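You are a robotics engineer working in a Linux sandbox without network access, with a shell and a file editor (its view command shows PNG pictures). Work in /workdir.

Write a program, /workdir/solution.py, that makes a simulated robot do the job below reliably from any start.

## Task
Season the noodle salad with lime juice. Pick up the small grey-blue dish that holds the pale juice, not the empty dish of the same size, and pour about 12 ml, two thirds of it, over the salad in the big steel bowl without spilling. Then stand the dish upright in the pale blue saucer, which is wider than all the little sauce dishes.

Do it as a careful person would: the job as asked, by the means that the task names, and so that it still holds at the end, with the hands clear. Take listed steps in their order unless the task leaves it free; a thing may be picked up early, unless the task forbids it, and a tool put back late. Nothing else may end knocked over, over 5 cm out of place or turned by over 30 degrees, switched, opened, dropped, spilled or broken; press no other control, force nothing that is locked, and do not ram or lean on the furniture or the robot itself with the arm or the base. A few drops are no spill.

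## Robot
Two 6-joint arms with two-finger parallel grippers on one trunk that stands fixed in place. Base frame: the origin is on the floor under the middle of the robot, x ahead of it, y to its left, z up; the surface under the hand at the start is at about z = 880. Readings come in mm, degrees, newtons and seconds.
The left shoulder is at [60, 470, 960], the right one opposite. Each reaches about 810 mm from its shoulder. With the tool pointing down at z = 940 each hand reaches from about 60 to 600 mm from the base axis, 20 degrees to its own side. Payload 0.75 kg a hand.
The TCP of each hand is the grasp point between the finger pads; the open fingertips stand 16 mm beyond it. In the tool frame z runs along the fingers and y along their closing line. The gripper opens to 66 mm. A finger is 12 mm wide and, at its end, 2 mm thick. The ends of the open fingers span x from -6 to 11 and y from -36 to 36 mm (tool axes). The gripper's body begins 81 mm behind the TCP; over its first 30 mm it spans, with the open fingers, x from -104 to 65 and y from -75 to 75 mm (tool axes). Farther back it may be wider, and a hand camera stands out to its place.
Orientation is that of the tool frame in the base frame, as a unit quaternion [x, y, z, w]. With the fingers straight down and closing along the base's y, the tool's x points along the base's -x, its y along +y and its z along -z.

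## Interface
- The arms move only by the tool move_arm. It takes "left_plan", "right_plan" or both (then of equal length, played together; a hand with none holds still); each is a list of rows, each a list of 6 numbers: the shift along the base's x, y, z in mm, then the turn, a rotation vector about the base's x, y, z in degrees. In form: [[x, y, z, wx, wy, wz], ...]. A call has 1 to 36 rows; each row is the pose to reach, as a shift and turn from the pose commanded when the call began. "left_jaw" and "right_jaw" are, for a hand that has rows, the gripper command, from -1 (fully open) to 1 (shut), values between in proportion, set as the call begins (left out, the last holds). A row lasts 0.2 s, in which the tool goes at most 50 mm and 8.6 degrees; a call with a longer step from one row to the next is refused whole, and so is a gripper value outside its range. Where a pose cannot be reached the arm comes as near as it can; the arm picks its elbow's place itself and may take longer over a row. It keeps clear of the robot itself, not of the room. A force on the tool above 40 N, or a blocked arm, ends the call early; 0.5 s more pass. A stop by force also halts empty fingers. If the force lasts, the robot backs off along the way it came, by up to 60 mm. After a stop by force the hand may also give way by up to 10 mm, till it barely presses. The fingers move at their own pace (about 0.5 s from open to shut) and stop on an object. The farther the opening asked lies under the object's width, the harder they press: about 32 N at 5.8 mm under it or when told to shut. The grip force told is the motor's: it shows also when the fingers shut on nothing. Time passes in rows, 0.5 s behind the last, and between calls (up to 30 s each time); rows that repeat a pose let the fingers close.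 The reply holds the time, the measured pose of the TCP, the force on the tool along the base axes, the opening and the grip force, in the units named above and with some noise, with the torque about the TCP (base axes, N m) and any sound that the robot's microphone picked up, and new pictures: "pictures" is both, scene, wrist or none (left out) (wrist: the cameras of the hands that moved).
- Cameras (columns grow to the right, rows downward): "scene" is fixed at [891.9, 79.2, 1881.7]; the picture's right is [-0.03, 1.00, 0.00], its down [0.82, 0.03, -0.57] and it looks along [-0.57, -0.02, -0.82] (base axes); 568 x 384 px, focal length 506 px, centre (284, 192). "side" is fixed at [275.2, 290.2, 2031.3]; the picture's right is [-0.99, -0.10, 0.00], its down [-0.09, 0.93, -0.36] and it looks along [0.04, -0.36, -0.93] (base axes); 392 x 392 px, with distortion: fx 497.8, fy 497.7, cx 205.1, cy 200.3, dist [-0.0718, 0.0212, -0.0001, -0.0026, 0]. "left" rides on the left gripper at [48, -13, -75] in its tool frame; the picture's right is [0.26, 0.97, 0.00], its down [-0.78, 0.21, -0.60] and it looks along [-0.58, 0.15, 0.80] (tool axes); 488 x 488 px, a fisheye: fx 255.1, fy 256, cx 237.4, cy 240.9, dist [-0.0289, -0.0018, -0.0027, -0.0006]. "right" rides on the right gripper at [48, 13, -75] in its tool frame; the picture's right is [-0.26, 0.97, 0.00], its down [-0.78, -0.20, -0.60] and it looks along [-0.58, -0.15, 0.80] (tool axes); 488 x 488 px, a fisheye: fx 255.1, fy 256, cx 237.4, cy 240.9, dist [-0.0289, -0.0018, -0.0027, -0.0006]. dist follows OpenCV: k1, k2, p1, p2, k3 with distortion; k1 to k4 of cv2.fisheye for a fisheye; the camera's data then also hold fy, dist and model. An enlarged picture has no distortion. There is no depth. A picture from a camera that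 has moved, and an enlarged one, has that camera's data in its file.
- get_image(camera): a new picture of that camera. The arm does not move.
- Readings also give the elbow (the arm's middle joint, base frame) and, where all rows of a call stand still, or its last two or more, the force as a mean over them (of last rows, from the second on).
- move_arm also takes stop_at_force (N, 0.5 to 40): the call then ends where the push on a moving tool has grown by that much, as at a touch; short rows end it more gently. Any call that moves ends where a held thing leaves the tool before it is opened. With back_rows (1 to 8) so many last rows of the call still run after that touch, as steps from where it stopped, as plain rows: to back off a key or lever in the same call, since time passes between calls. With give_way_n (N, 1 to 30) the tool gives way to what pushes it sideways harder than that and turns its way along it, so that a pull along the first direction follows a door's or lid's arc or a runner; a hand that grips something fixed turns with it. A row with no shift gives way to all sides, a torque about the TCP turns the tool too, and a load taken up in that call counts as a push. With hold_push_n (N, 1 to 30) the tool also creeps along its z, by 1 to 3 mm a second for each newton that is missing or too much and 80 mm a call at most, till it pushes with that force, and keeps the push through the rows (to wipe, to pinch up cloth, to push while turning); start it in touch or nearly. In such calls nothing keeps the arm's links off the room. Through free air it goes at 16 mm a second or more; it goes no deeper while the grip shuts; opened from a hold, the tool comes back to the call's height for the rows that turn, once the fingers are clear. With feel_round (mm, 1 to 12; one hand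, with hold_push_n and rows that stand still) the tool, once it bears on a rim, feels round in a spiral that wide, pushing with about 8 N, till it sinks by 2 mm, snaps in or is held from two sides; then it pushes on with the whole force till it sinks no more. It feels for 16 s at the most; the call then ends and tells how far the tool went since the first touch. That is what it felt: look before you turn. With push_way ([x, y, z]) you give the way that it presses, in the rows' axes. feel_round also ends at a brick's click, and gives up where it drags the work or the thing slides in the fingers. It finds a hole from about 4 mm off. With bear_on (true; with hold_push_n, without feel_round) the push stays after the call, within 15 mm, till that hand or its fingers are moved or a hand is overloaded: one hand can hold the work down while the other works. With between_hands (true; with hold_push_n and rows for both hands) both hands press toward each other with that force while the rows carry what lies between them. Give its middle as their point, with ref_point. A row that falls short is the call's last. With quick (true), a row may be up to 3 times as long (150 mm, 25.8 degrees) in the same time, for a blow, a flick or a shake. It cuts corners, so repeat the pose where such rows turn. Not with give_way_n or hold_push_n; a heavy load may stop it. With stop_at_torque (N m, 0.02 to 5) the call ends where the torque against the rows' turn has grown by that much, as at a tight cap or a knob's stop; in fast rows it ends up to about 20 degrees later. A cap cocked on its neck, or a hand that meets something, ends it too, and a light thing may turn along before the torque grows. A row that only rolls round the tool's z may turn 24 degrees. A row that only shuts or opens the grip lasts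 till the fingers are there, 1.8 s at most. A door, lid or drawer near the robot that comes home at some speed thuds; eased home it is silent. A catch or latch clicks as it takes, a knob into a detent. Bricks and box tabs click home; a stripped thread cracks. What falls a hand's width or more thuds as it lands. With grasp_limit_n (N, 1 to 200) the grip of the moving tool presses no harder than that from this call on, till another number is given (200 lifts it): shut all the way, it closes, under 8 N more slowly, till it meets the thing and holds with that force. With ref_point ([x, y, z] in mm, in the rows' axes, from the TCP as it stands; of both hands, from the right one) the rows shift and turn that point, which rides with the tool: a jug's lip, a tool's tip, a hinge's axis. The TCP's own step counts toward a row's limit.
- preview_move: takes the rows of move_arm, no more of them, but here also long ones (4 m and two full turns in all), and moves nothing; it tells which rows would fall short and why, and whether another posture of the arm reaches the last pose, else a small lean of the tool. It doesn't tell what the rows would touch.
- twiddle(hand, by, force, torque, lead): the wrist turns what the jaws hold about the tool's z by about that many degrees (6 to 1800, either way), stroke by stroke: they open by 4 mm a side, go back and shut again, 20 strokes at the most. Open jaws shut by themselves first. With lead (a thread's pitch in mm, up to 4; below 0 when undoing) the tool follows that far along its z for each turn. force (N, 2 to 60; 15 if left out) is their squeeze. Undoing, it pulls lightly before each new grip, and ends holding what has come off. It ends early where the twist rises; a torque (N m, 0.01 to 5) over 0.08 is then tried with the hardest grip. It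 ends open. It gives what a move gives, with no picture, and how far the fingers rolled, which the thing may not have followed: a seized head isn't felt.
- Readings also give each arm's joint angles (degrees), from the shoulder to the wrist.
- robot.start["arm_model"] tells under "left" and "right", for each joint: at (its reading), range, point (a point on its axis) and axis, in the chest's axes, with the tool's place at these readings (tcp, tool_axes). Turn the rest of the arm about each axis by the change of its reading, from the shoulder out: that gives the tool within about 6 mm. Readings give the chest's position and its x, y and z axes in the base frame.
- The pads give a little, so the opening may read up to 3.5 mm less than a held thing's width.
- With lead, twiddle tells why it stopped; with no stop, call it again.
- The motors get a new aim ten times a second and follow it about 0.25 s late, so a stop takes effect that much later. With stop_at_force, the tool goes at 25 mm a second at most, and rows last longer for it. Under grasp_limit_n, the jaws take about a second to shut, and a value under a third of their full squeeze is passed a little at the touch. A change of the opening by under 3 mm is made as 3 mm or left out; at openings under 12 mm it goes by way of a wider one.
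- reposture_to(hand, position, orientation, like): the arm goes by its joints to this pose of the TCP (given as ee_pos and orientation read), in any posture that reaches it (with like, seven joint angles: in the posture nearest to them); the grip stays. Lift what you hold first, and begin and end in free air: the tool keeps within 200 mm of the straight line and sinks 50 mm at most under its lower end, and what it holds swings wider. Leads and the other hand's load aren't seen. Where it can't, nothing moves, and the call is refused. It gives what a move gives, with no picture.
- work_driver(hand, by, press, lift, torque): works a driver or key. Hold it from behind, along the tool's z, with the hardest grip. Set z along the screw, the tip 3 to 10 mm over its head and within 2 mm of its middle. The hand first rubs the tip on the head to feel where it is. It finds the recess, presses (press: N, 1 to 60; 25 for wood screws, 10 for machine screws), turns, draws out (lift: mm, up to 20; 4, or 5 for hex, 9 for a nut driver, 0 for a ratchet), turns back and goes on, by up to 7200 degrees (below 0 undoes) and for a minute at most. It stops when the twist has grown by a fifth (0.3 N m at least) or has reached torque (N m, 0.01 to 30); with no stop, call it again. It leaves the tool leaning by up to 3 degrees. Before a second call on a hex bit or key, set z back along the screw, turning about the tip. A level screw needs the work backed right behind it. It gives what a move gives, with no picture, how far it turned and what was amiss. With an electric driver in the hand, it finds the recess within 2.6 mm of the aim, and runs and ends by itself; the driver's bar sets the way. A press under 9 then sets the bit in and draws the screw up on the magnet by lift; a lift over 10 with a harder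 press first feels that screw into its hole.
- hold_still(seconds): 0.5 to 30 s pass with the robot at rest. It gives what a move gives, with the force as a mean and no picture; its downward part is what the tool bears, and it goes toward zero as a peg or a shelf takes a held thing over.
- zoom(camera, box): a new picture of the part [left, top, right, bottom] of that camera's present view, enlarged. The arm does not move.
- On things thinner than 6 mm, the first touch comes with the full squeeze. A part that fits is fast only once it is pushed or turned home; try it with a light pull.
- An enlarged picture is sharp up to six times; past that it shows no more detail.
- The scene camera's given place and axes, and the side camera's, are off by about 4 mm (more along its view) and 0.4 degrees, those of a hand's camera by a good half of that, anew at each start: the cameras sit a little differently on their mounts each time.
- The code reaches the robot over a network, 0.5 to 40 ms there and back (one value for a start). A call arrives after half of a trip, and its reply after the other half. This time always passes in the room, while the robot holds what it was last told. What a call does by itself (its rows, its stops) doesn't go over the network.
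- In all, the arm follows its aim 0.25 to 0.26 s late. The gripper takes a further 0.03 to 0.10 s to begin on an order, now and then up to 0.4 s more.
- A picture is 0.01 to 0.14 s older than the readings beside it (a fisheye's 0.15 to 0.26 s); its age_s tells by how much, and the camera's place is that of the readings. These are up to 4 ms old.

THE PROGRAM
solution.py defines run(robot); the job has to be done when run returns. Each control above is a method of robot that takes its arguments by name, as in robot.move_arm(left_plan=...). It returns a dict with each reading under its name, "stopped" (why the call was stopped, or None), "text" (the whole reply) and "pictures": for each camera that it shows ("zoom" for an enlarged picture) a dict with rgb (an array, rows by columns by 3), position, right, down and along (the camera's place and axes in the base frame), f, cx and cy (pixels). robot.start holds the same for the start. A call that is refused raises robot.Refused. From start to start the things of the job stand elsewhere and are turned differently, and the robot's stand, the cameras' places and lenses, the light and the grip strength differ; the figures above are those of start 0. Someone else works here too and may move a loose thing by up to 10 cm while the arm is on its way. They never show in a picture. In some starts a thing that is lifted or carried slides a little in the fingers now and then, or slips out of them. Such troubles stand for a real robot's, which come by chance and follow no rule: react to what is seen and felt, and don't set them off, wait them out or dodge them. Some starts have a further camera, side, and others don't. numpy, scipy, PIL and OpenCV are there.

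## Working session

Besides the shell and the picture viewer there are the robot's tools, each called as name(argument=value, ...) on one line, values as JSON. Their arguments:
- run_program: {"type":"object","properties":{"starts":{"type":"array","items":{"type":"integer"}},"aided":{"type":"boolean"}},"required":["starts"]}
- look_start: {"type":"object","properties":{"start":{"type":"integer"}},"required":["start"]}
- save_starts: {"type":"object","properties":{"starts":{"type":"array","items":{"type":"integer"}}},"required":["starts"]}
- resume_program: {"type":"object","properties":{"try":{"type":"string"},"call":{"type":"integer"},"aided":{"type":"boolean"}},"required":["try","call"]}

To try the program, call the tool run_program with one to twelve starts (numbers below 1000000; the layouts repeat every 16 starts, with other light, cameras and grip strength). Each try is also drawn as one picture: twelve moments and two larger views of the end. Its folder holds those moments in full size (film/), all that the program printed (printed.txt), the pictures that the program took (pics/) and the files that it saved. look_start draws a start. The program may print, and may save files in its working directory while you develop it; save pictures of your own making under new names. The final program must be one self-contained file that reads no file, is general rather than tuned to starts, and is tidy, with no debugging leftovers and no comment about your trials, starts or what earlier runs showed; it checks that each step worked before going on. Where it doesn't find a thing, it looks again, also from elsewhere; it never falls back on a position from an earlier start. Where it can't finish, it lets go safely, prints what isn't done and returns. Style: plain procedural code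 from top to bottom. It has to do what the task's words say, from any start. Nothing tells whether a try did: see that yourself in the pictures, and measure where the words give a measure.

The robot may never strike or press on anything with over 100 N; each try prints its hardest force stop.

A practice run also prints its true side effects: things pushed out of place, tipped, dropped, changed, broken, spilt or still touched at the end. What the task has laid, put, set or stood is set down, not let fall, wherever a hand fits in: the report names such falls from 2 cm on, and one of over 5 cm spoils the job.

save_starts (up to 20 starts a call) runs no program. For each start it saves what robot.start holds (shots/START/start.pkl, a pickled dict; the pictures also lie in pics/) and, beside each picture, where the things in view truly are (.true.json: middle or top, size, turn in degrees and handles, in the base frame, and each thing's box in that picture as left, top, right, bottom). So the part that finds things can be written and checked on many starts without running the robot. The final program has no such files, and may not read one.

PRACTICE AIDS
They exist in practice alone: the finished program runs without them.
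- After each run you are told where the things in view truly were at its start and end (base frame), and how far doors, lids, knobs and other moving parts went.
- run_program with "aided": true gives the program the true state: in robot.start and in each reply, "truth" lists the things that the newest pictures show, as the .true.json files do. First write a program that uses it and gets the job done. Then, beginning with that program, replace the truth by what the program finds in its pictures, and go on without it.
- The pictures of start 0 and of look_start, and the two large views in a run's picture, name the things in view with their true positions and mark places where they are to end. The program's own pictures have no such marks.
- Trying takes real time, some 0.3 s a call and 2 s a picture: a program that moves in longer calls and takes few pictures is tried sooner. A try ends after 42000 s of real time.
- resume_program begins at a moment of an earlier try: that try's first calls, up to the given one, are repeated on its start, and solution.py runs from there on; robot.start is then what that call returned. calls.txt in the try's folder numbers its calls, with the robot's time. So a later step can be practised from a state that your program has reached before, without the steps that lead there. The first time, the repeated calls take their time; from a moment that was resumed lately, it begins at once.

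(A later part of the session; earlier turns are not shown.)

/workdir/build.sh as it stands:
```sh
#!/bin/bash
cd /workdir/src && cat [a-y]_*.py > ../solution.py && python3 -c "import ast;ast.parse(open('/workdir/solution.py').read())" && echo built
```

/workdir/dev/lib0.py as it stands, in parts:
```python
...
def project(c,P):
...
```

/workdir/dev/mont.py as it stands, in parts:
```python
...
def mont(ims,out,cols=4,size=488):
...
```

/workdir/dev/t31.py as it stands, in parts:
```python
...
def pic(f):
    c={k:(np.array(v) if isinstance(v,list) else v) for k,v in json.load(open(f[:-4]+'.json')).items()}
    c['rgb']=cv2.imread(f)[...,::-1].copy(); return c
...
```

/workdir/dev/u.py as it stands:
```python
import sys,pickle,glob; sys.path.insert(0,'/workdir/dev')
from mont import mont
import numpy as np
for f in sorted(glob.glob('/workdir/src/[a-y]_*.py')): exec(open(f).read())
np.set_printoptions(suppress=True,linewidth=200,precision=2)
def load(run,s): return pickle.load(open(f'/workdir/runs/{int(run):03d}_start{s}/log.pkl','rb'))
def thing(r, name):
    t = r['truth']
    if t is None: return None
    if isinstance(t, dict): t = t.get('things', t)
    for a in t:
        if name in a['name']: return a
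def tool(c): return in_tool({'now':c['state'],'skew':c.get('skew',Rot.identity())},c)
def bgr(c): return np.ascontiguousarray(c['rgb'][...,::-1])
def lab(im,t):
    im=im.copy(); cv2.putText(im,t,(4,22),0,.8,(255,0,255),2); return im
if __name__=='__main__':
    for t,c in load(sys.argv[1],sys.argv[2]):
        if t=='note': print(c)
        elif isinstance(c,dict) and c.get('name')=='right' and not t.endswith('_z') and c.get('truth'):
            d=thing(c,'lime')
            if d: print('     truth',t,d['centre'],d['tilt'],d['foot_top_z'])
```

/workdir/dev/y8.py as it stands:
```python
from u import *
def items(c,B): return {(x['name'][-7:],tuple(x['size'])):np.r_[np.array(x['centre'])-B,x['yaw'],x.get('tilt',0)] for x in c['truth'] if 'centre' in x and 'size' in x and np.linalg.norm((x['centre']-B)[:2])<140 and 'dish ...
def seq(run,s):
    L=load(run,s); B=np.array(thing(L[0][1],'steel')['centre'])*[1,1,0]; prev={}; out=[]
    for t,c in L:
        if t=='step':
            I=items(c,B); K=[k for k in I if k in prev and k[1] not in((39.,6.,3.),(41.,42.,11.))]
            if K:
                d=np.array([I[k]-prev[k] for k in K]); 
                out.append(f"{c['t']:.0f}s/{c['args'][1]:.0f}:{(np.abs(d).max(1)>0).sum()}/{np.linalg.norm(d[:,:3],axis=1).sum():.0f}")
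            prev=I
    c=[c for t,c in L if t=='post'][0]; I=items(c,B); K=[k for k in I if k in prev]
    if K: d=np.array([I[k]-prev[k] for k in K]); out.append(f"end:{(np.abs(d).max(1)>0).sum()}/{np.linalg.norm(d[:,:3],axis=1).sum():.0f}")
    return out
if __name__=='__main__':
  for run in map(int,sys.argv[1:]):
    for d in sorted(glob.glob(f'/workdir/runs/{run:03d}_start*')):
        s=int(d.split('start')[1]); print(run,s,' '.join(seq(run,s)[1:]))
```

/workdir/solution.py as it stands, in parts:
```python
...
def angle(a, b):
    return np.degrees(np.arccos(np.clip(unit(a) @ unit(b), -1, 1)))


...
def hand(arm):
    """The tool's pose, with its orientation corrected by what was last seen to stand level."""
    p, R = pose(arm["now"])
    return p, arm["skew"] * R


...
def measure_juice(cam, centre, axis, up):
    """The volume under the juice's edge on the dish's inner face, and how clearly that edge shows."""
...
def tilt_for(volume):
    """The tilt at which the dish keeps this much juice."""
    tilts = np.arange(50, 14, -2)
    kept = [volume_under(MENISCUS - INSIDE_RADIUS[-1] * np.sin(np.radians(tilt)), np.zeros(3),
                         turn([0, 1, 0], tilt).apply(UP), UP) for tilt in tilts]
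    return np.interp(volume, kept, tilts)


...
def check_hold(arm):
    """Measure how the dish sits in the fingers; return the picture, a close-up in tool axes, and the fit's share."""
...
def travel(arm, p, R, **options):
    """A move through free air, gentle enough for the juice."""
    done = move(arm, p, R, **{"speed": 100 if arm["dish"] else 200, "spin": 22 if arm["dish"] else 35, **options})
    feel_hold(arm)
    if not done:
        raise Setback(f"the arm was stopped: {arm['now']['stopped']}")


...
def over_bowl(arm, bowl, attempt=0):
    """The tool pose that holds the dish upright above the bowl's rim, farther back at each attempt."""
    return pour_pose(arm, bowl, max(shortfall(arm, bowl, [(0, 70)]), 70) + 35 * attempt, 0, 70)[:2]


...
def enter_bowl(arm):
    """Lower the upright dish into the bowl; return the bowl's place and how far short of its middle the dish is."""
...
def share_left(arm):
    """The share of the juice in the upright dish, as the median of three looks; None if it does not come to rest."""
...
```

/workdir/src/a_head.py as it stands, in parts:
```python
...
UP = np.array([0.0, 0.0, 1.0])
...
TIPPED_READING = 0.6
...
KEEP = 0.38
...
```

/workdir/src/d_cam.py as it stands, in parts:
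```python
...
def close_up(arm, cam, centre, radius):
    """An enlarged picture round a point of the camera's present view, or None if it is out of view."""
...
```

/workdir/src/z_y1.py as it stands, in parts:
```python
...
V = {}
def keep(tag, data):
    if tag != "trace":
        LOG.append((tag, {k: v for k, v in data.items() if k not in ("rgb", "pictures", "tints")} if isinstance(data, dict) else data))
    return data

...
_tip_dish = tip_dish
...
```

View /workdir/dev/m.png

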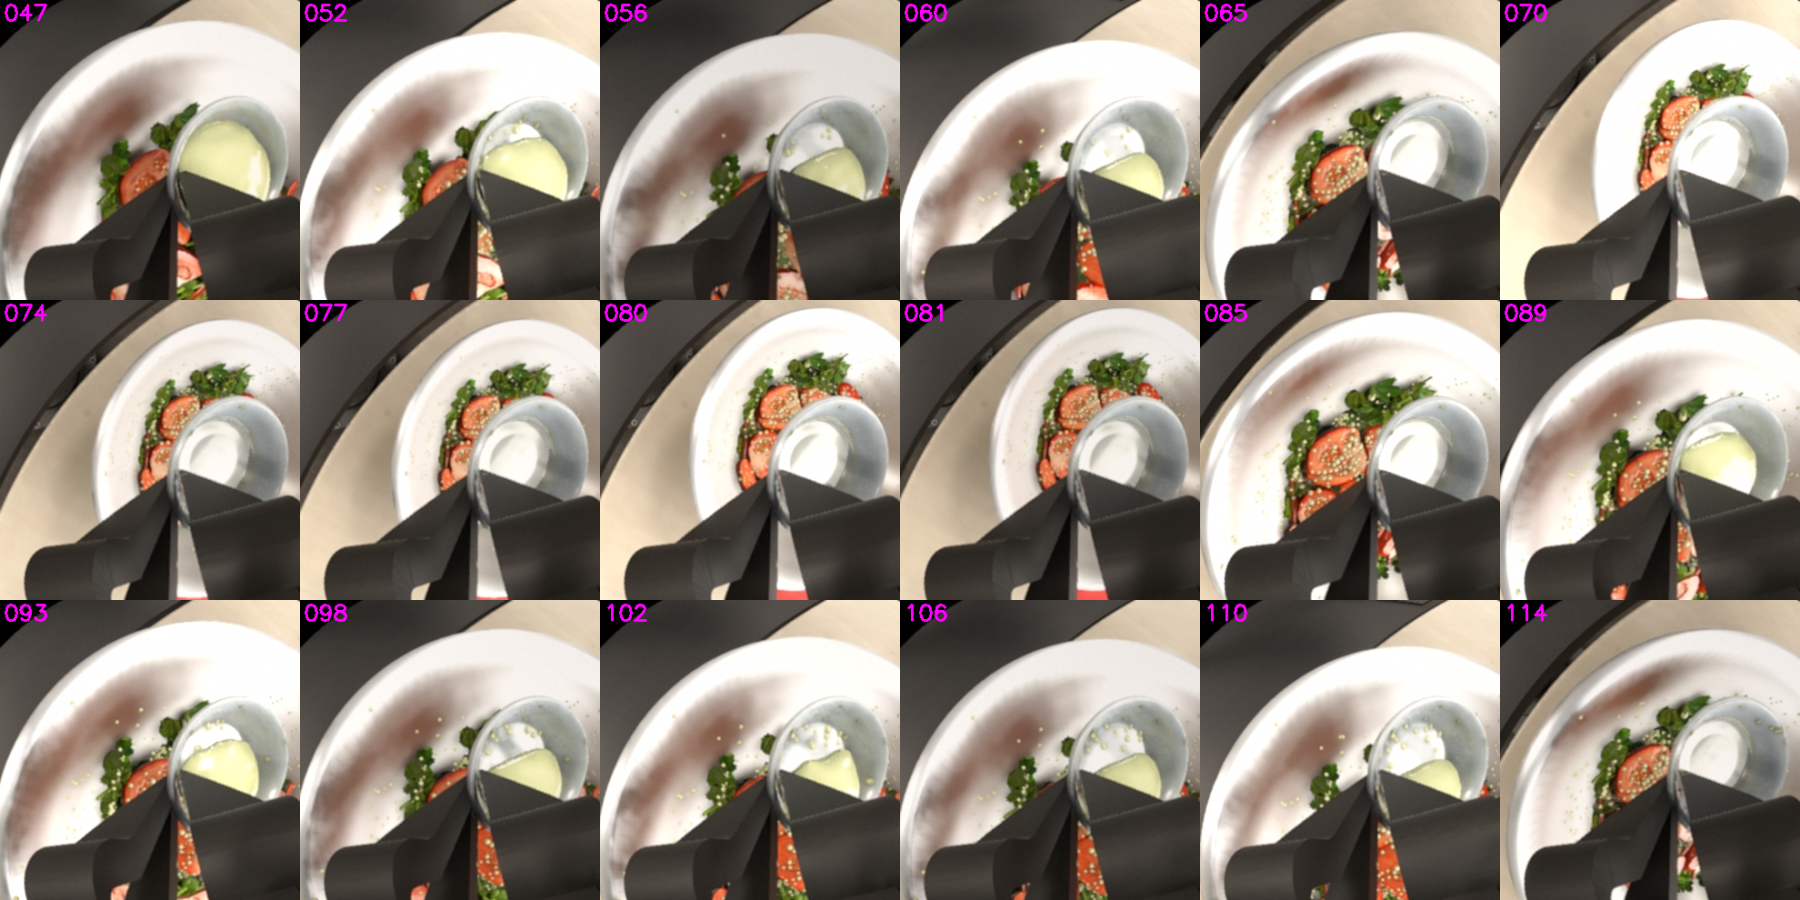

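```bash
cd /workdir/dev && cat ../src/z_x5.py; cat > y9.py <<'E'
from u import *
P=pickle.load(open('salad2.pkl','rb'))
def items(c,B): return [((x['name'][-7:],tuple(x['size'])),np.array(x['centre'])-B) for x in c['truth'] if 'centre' in x and 'size' in x and np.linalg.norm((x['centre']-B)[:2])<230 and 'dish' not in x['name'] and 'bowl' not in x['name']]
def moved(c,B): return {k:min(np.linalg.norm(p-q) for q in P[k]) for k,p in items(c,B) if k in P}
import os
for d in sorted(glob.glob('/workdir/runs/0*_start*')):
    run,s=int(d[-20:].split('_start')[0][-3:]),int(d.split('start')[1].split('_')[0])
    if run>24 or run in(21,22,23) or not os.path.exists(d+'/log.pkl'): continue
    try:
        L=load(run,s); B=np.array(thing(L[0][1],'steel')['centre'])*[1,1,0]
    except Exception as e: continue
    W={}; T=[]; top=0; after={}
    for t,c in L:
        if isinstance(c,dict) and c.get('truth') and not t.endswith('_z'):
            D=thing(c,'lime'); m=moved(c,B)
            tm=c.get('state',c).get('time_s')
            if D and D.get('tilt',0)>20 and tm: T.append(tm); top=max(top,D['tilt']); after={}
            elif T: after.update(m)
    if T and after:
        v=np.array(list(after.values()))
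        print(run,s,f'top {top} dur {T[-1]-T[0]:.0f} n {len(v)} mean {v.mean():.1f} med {np.median(v):.1f} max {v.max():.0f}')
E
python3 y9.py
```

```text
def thing(r, name):
    return [a for a in r['truth'] if name in a['name']][0]
def survey(arm, bowl, tag):
    for off in ((-55, -50), (-55, 40), (35, 45), (40, -50)):
        p, R, lip = pour_pose(arm, bowl + np.r_[off, 0] + [20, 0, 0], 0, 0, 70)
        if reachable(arm, p, R):
            travel(arm, p, R)
            keep(tag, {'truth': arm['robot'].get_image(camera='scene')['truth']})
            keep(tag, {'truth': arm['robot'].get_image(camera='right')['truth']})
def tip2(arm, bowl, off, tilt, spin, hold, speed=40):
    off = np.r_[off, 0]
    p, R, lip = pour_pose(arm, bowl + off, 0, tilt, 0)
    travel(arm, p, R, speed=speed, spin=spin, point=lip, hold=hold)
    cam, near, _ = check_hold(arm, "tip")
    centre, axis, share = fit_rim(mask_held(arm, cam), BOWL, bowl, UP, (6, 3, 2, 1.2))
    keep("note", f"  bowl {centre.round(1)} tilt {angle(axis, UP):.1f} q {share:.2f}")
    if share > 0.3 and angle(axis, UP) < 4 and np.linalg.norm(centre - bowl) < 15: bowl = level_by(arm, centre, axis)
    up = hand(arm)[1].inv().apply(UP)
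    keep("note", f"  POUR asked {tilt:.1f} tilt {angle(arm['dish'][1], up):.1f}")
    return bowl
def job(robot, arm):
    pictures = robot.start["pictures"]
    arm["overview"] = [placed(arm, pictures[name], name) for name in ("scene", "side") if name in pictures]
    bowl = find_bowl(arm)
    calibrate_camera(arm, bowl)
    arm['spare grips'] = 0
    k = int(thing(robot.start, 'lime')['yaw'])
    v = OPT[min(OPT, key=lambda a: abs(a - k))]
    keep('note', f'  ! variant {v}')
    pick_up(arm, bowl)
    bowl = seek(arm, BOWL, "salad bowl", lambda place, attempt: over_bowl(arm, place, attempt))
    if v == 'fast': survey(arm, bowl, 'pre')
    for tilt, lift in ((0, 30), (12, 8)):
        seen, tilt = tip_dish(arm, bowl, 30, tilt, lift, 6, 3)
        bowl = bowl if seen is None else seen
    O = 30 * level(arm["shoulder"] - bowl)[:2]
    ring = lambda a, r=32: r * np.array([np.cos(np.radians(a)), np.sin(np.radians(a))]) + [10, -5]
    plan = {'fast': [(O, 16, 3, 3), (O, 35, 9, 12)],
            'slow': [(O, 17, 3, 3)] + [(O, t, 0.7, 6) for t in range(19, 36, 2)],
            'drizzle': [(ring(240), 17, 3, 3)] + [(ring(240 + 55 * i), t, 3, 8, 20) for i, t in enumerate((21, 23.5, 26, 29, 32, 35))],
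            'centre': [((15, 5), 17, 3, 3)] + [((15, 5), t, 3, 10) for t in range(20, 36, 3)]}[v]
    for step in plan:
        bowl = tip2(arm, bowl, *step)
    tip_dish(arm, bowl, 30, 0, 20, 10, 3)
    juice_left(arm)
    travel(arm, *over_bowl(arm, bowl), speed=60)
    survey(arm, bowl, 'post')
    close_up(arm, arm["overview"][-1], bowl, 220, "end_bowl")
    arm['poured'] = True
    stand_in_saucer(arm)
OPT = {140: 'fast', 57: 'slow', 131: 'drizzle', -172: 'centre'}
5 0 top 44 dur 47 n 14 mean 6.8 med 6.0 max 15
11 9 top 32 dur 19 n 14 mean 5.9 med 3.5 max 13
14 16 top 36 dur 0 n 29 mean 8.2 med 5.8 max 42
14 32 top 36 dur 0 n 32 mean 7.8 med 6.4 max 36
```

```bash
cd /workdir/runs/029_start173 && ls -l --time-style=full-iso pics/*_right.png | awk '{print substr($7,1,8), $9}' | tr '\n' ' '; nproc; sed -n 28,75p calls.txt | grep -v "zoom\|get_im" | tr '\n' ';'
```

```text
00:00:00 pics/000_right.png 00:00:00 pics/002_right.png 00:00:00 pics/006_right.png 00:00:00 pics/009_right.png 00:00:00 pics/012_right.png 00:00:00 pics/020_right.png 00:00:00 pics/027_right.png 00:00:00 pics/030_right.png 00:00:00 pics/034_right.png 00:00:00 pics/038_right.png 00:00:00 pics/039_right.png 00:00:00 pics/042_right.png 00:00:00 pics/046_right.png 00:00:00 pics/049_right.png 00:00:00 pics/054_right.png 00:00:00 pics/058_right.png 00:00:00 pics/061_right.png 00:00:00 pics/065_right.png 00:00:00 pics/069_right.png 00:00:00 pics/073_right.png 00:00:00 pics/076_right.png 00:00:00 pics/080_right.png 00:00:00 pics/082_right.png 00:00:00 pics/085_right.png 00:00:00 pics/087_right.png 00:00:00 pics/091_right.png 00:00:00 pics/095_right.png 00:00:00 pics/106_right.png 00:00:00 pics/109_right.png 2
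28 33.4 s move_arm;31 38.9 s move_arm;35 43.2 s move_arm;38 47.7 s move_arm;41 52.6 s move_arm;44 59.0 s move_arm;47 64.3 s move_arm;50 68.6 s move_arm;53 74.3 s move_arm;56 77.3 s move_arm;57 78.5 s hold_still;60 80.1 s hold_still;63 81.6 s hold_still;66 89.3 s move_arm;71 92.5 s move_arm;
```

```bash
cd /workdir/dev && python3 - <<'E'
from t31 import *
o=[]
for s in (164,173,171,165,166,169):
    F=sorted(glob.glob(f'/workdir/runs/029_start{s}/film/*.png'))
    im=cv2.imread(F[2]).astype(np.float32)+6
    b,g,r=np.log(im).transpose(2,0,1)
    k=np.minimum(cv2.blur(((r-g)>.5).astype(np.float32),(45,45)),cv2.blur((((g-b)>.5)&(g>r)).astype(np.float32),(45,45)))
    B={164:(360,20),173:(360,120),171:(410,20),165:(360,20),166:(360,20),169:(360,120)}[s]
    sc=pic(f'/workdir/runs/029_start{s}/pics/000_scene.png'); u,v=project(sc,np.r_[B,915])[0]*[im.shape[1]/sc['rgb'].shape[1],im.shape[0]/sc['rgb'].shape[0]]
    Y,X=np.mgrid[:im.shape[0],:im.shape[1]]; k[np.hypot(X-u,Y-v)>70]=0
    w=k**3; cx,cy=(w*X).sum()/w.sum(),(w*Y).sum()/w.sum()
    for f in [F[2]]+F[-5:]:
        o.append(lab(cv2.resize(cv2.getRectSubPix(cv2.imread(f),(130,130),(cx,cy)),(300,300),interpolation=cv2.INTER_CUBIC),f'{s} {f.split("_")[-1][:-4]}'))
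mont(o,'m.png',6,270)
E
```

```text
(no output)
```

View /workdir/dev/m.png

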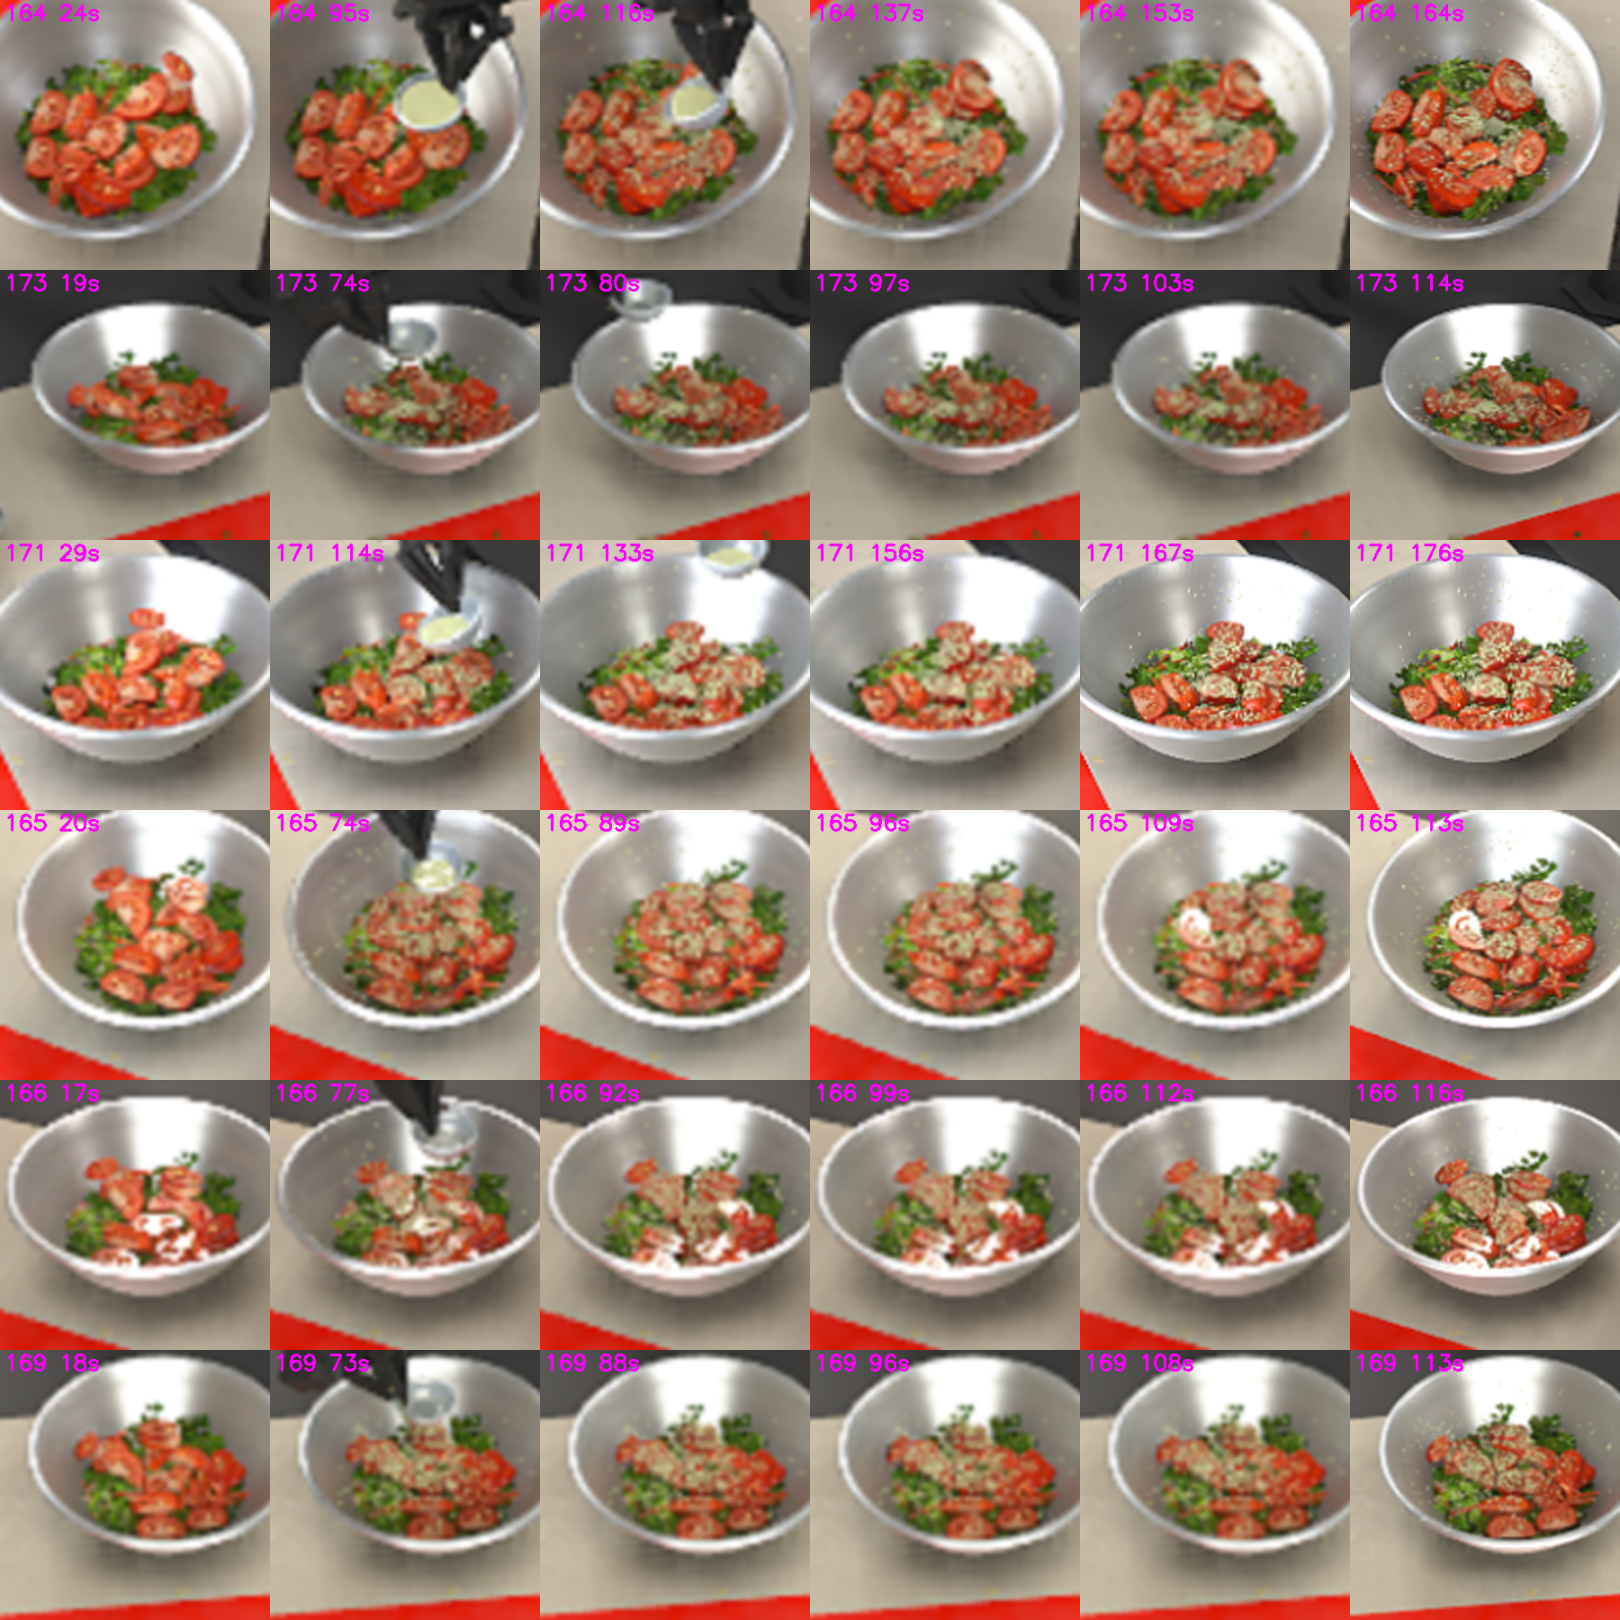

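```bash
cd /workdir && cat > dev/v030.py <<'E'
VARIANTS = [dict(name="B", short=30, way=-10, layouts=(3, 9)),
            dict(name="F", short=30, way=-10, layouts=(4, 7, 10)),
            dict(name="P2", short=30, way=-10, layouts=(5, 8, 13)),
            dict(name="P3", short=30, way=-10, layouts=range(16))]

def snap(arm, bowl, label):
    t = arm["now"]["time_s"]
    keep("step", {"truth": arm["robot"].get_image(camera="scene")["truth"], "args": (0, label), "t": t})
    for cam in arm["overview"]:
        near = close_up(arm, cam, V["bowl"] - 45 * UP, 135)
        if near is not None:
            cv2.imwrite(f"w_{cam['name']}_{t:06.1f}_{label:.0f}.jpg", near["rgb"][..., ::-1], [1, 92])

def watch(arm, bowl, label, n, dt=0.5):
    snap(arm, bowl, label)
    for _ in range(n):
        arm["now"] = arm["robot"].hold_still(seconds=dt)
        snap(arm, bowl, label)

def pour(arm):
    V["bowl"] = np.array(next(t for t in arm["robot"].start["truth"] if "steel" in t["name"])["centre"]) + 47 * UP
    top = tilt_for(KEEP * arm["full"])
    bowl, short = enter_bowl(arm)
    rest = lambda n: (0, 12, 25, n, 1.2)
    plan = {"B": [(12, 5, 6, 0, .5), (19, 0, 3.5, 1, .5), (23, 0, 3.5, 1, .5), (26, 0, 3.5, 2, .5), (28, 0, 3.5, 1, .5), (30, 0, 3.5, 2, .5), (top, 0, 3.5, 3, .5), rest(3)],
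            "F": [(15, 3, 8, 0, .5), (top + 1, 0, 22, 2, .5), (0, 12, 25, 9, .5)],
            "P2": [(15, 3, 8, 0, .5), (26, 0, 10, 3, .5), rest(6), (top + .5, 0, 15, 4, .5), rest(4)],
            "P3": [(15, 3, 8, 0, .5), (23.5, 0, 10, 2, .5), rest(3), (28.5, 0, 15, 2, .5), rest(3), (top + .5, 0, 15, 4, .5), rest(3)]}[V["name"]]
    for asked, lift, spin, n, dt in plan:
        seen, near = _tip_dish(arm, bowl, short, asked, lift, spin, 1)
        bowl = bowl if seen is None else seen
        watch(arm, bowl, asked, n, dt)
        near = check_hold(arm)[1]
        up = hand(arm)[1].inv().apply(UP)
        tilt, (volume, contrast) = angle(arm["dish"][1], up), measure_juice(near, *arm["dish"], up)
        keep("note", f"  POUR asked {asked:.1f} tilt {tilt:.1f} tv {volume:.1f} k {contrast:.2f} left {volume / arm['full'] / (TIPPED_READING if tilt > 8 else 1):.2f}")
    travel(arm, *over_bowl(arm, bowl), speed=60)
    arm["poured"] = True
    print(f"Poured about {1 - (share_left(arm) or 1):.0%}")
E
./build.sh && cat src/z_y1.py dev/v030.py >> solution.py && python3 -c "import solution"; python3 -c "
for s in (115,121,116,119,122,133,136,173,134,140,142,146): print(s,s%16,end='; ')"; sed -n 55,75p src/a_head.py; grep -n "#D" src/d_cam.py
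```

```text
built
115 3; 121 9; 116 4; 119 7; 122 10; 133 5; 136 8; 173 13; 134 6; 140 12; 142 14; 146 2; REST = 9.7
LOOKOUTS = [(330, -280), (330, -80), (400, 100), (520, -120), (520, -300)]

# Where the six joints stand in the readings, and the angle each trails its aim by.
JOINTS = [0, 1, 3, 4, 5, 6]
FRICTION = np.array([0.15, 0.85, 0.35, 0.2, 0.25, 0.2])
LOG = []  #D
TAGS = dict(tip_dish='tip', share_left='left', insist_on_hold='insist', free_hand='back', pick_up='shut', refit_saucer='down', reach_saucer='way', stands_in='free', locate='loc', locate_bowl='loc', reach_dish='open', calibrate_camera='cal', job='end_bowl')  #D
def caller():  #D
    import inspect  #D
    return next((TAGS[f.function] for f in inspect.stack(0) if f.function in TAGS), 'look')  #D


def keep(tag, data):  #D
    LOG.append((tag, data))  #D
    return data  #D
#D
#D
class Trouble(Exception):
    """A step that cannot be finished."""

38:    keep(caller(), dict(placed(arm, reply["pictures"][name], name), state=arm["now"], skew=arm["skew"], dish=arm["dish"], truth=reply.get("truth")))  #D
51:    keep((caller() + "_z").replace("bowl_z", "bowl"), dict(placed(arm, reply["pictures"]["zoom"], cam["name"]), state=arm["now"], skew=arm["skew"], dish=arm["dish"], truth=reply.get("truth")))  #D
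83:    keep("note", f"calibrate {shift.round(1)} {score_a:.2f} {score_b:.2f} {a[0] - b[0]:.1f}")  #D
```

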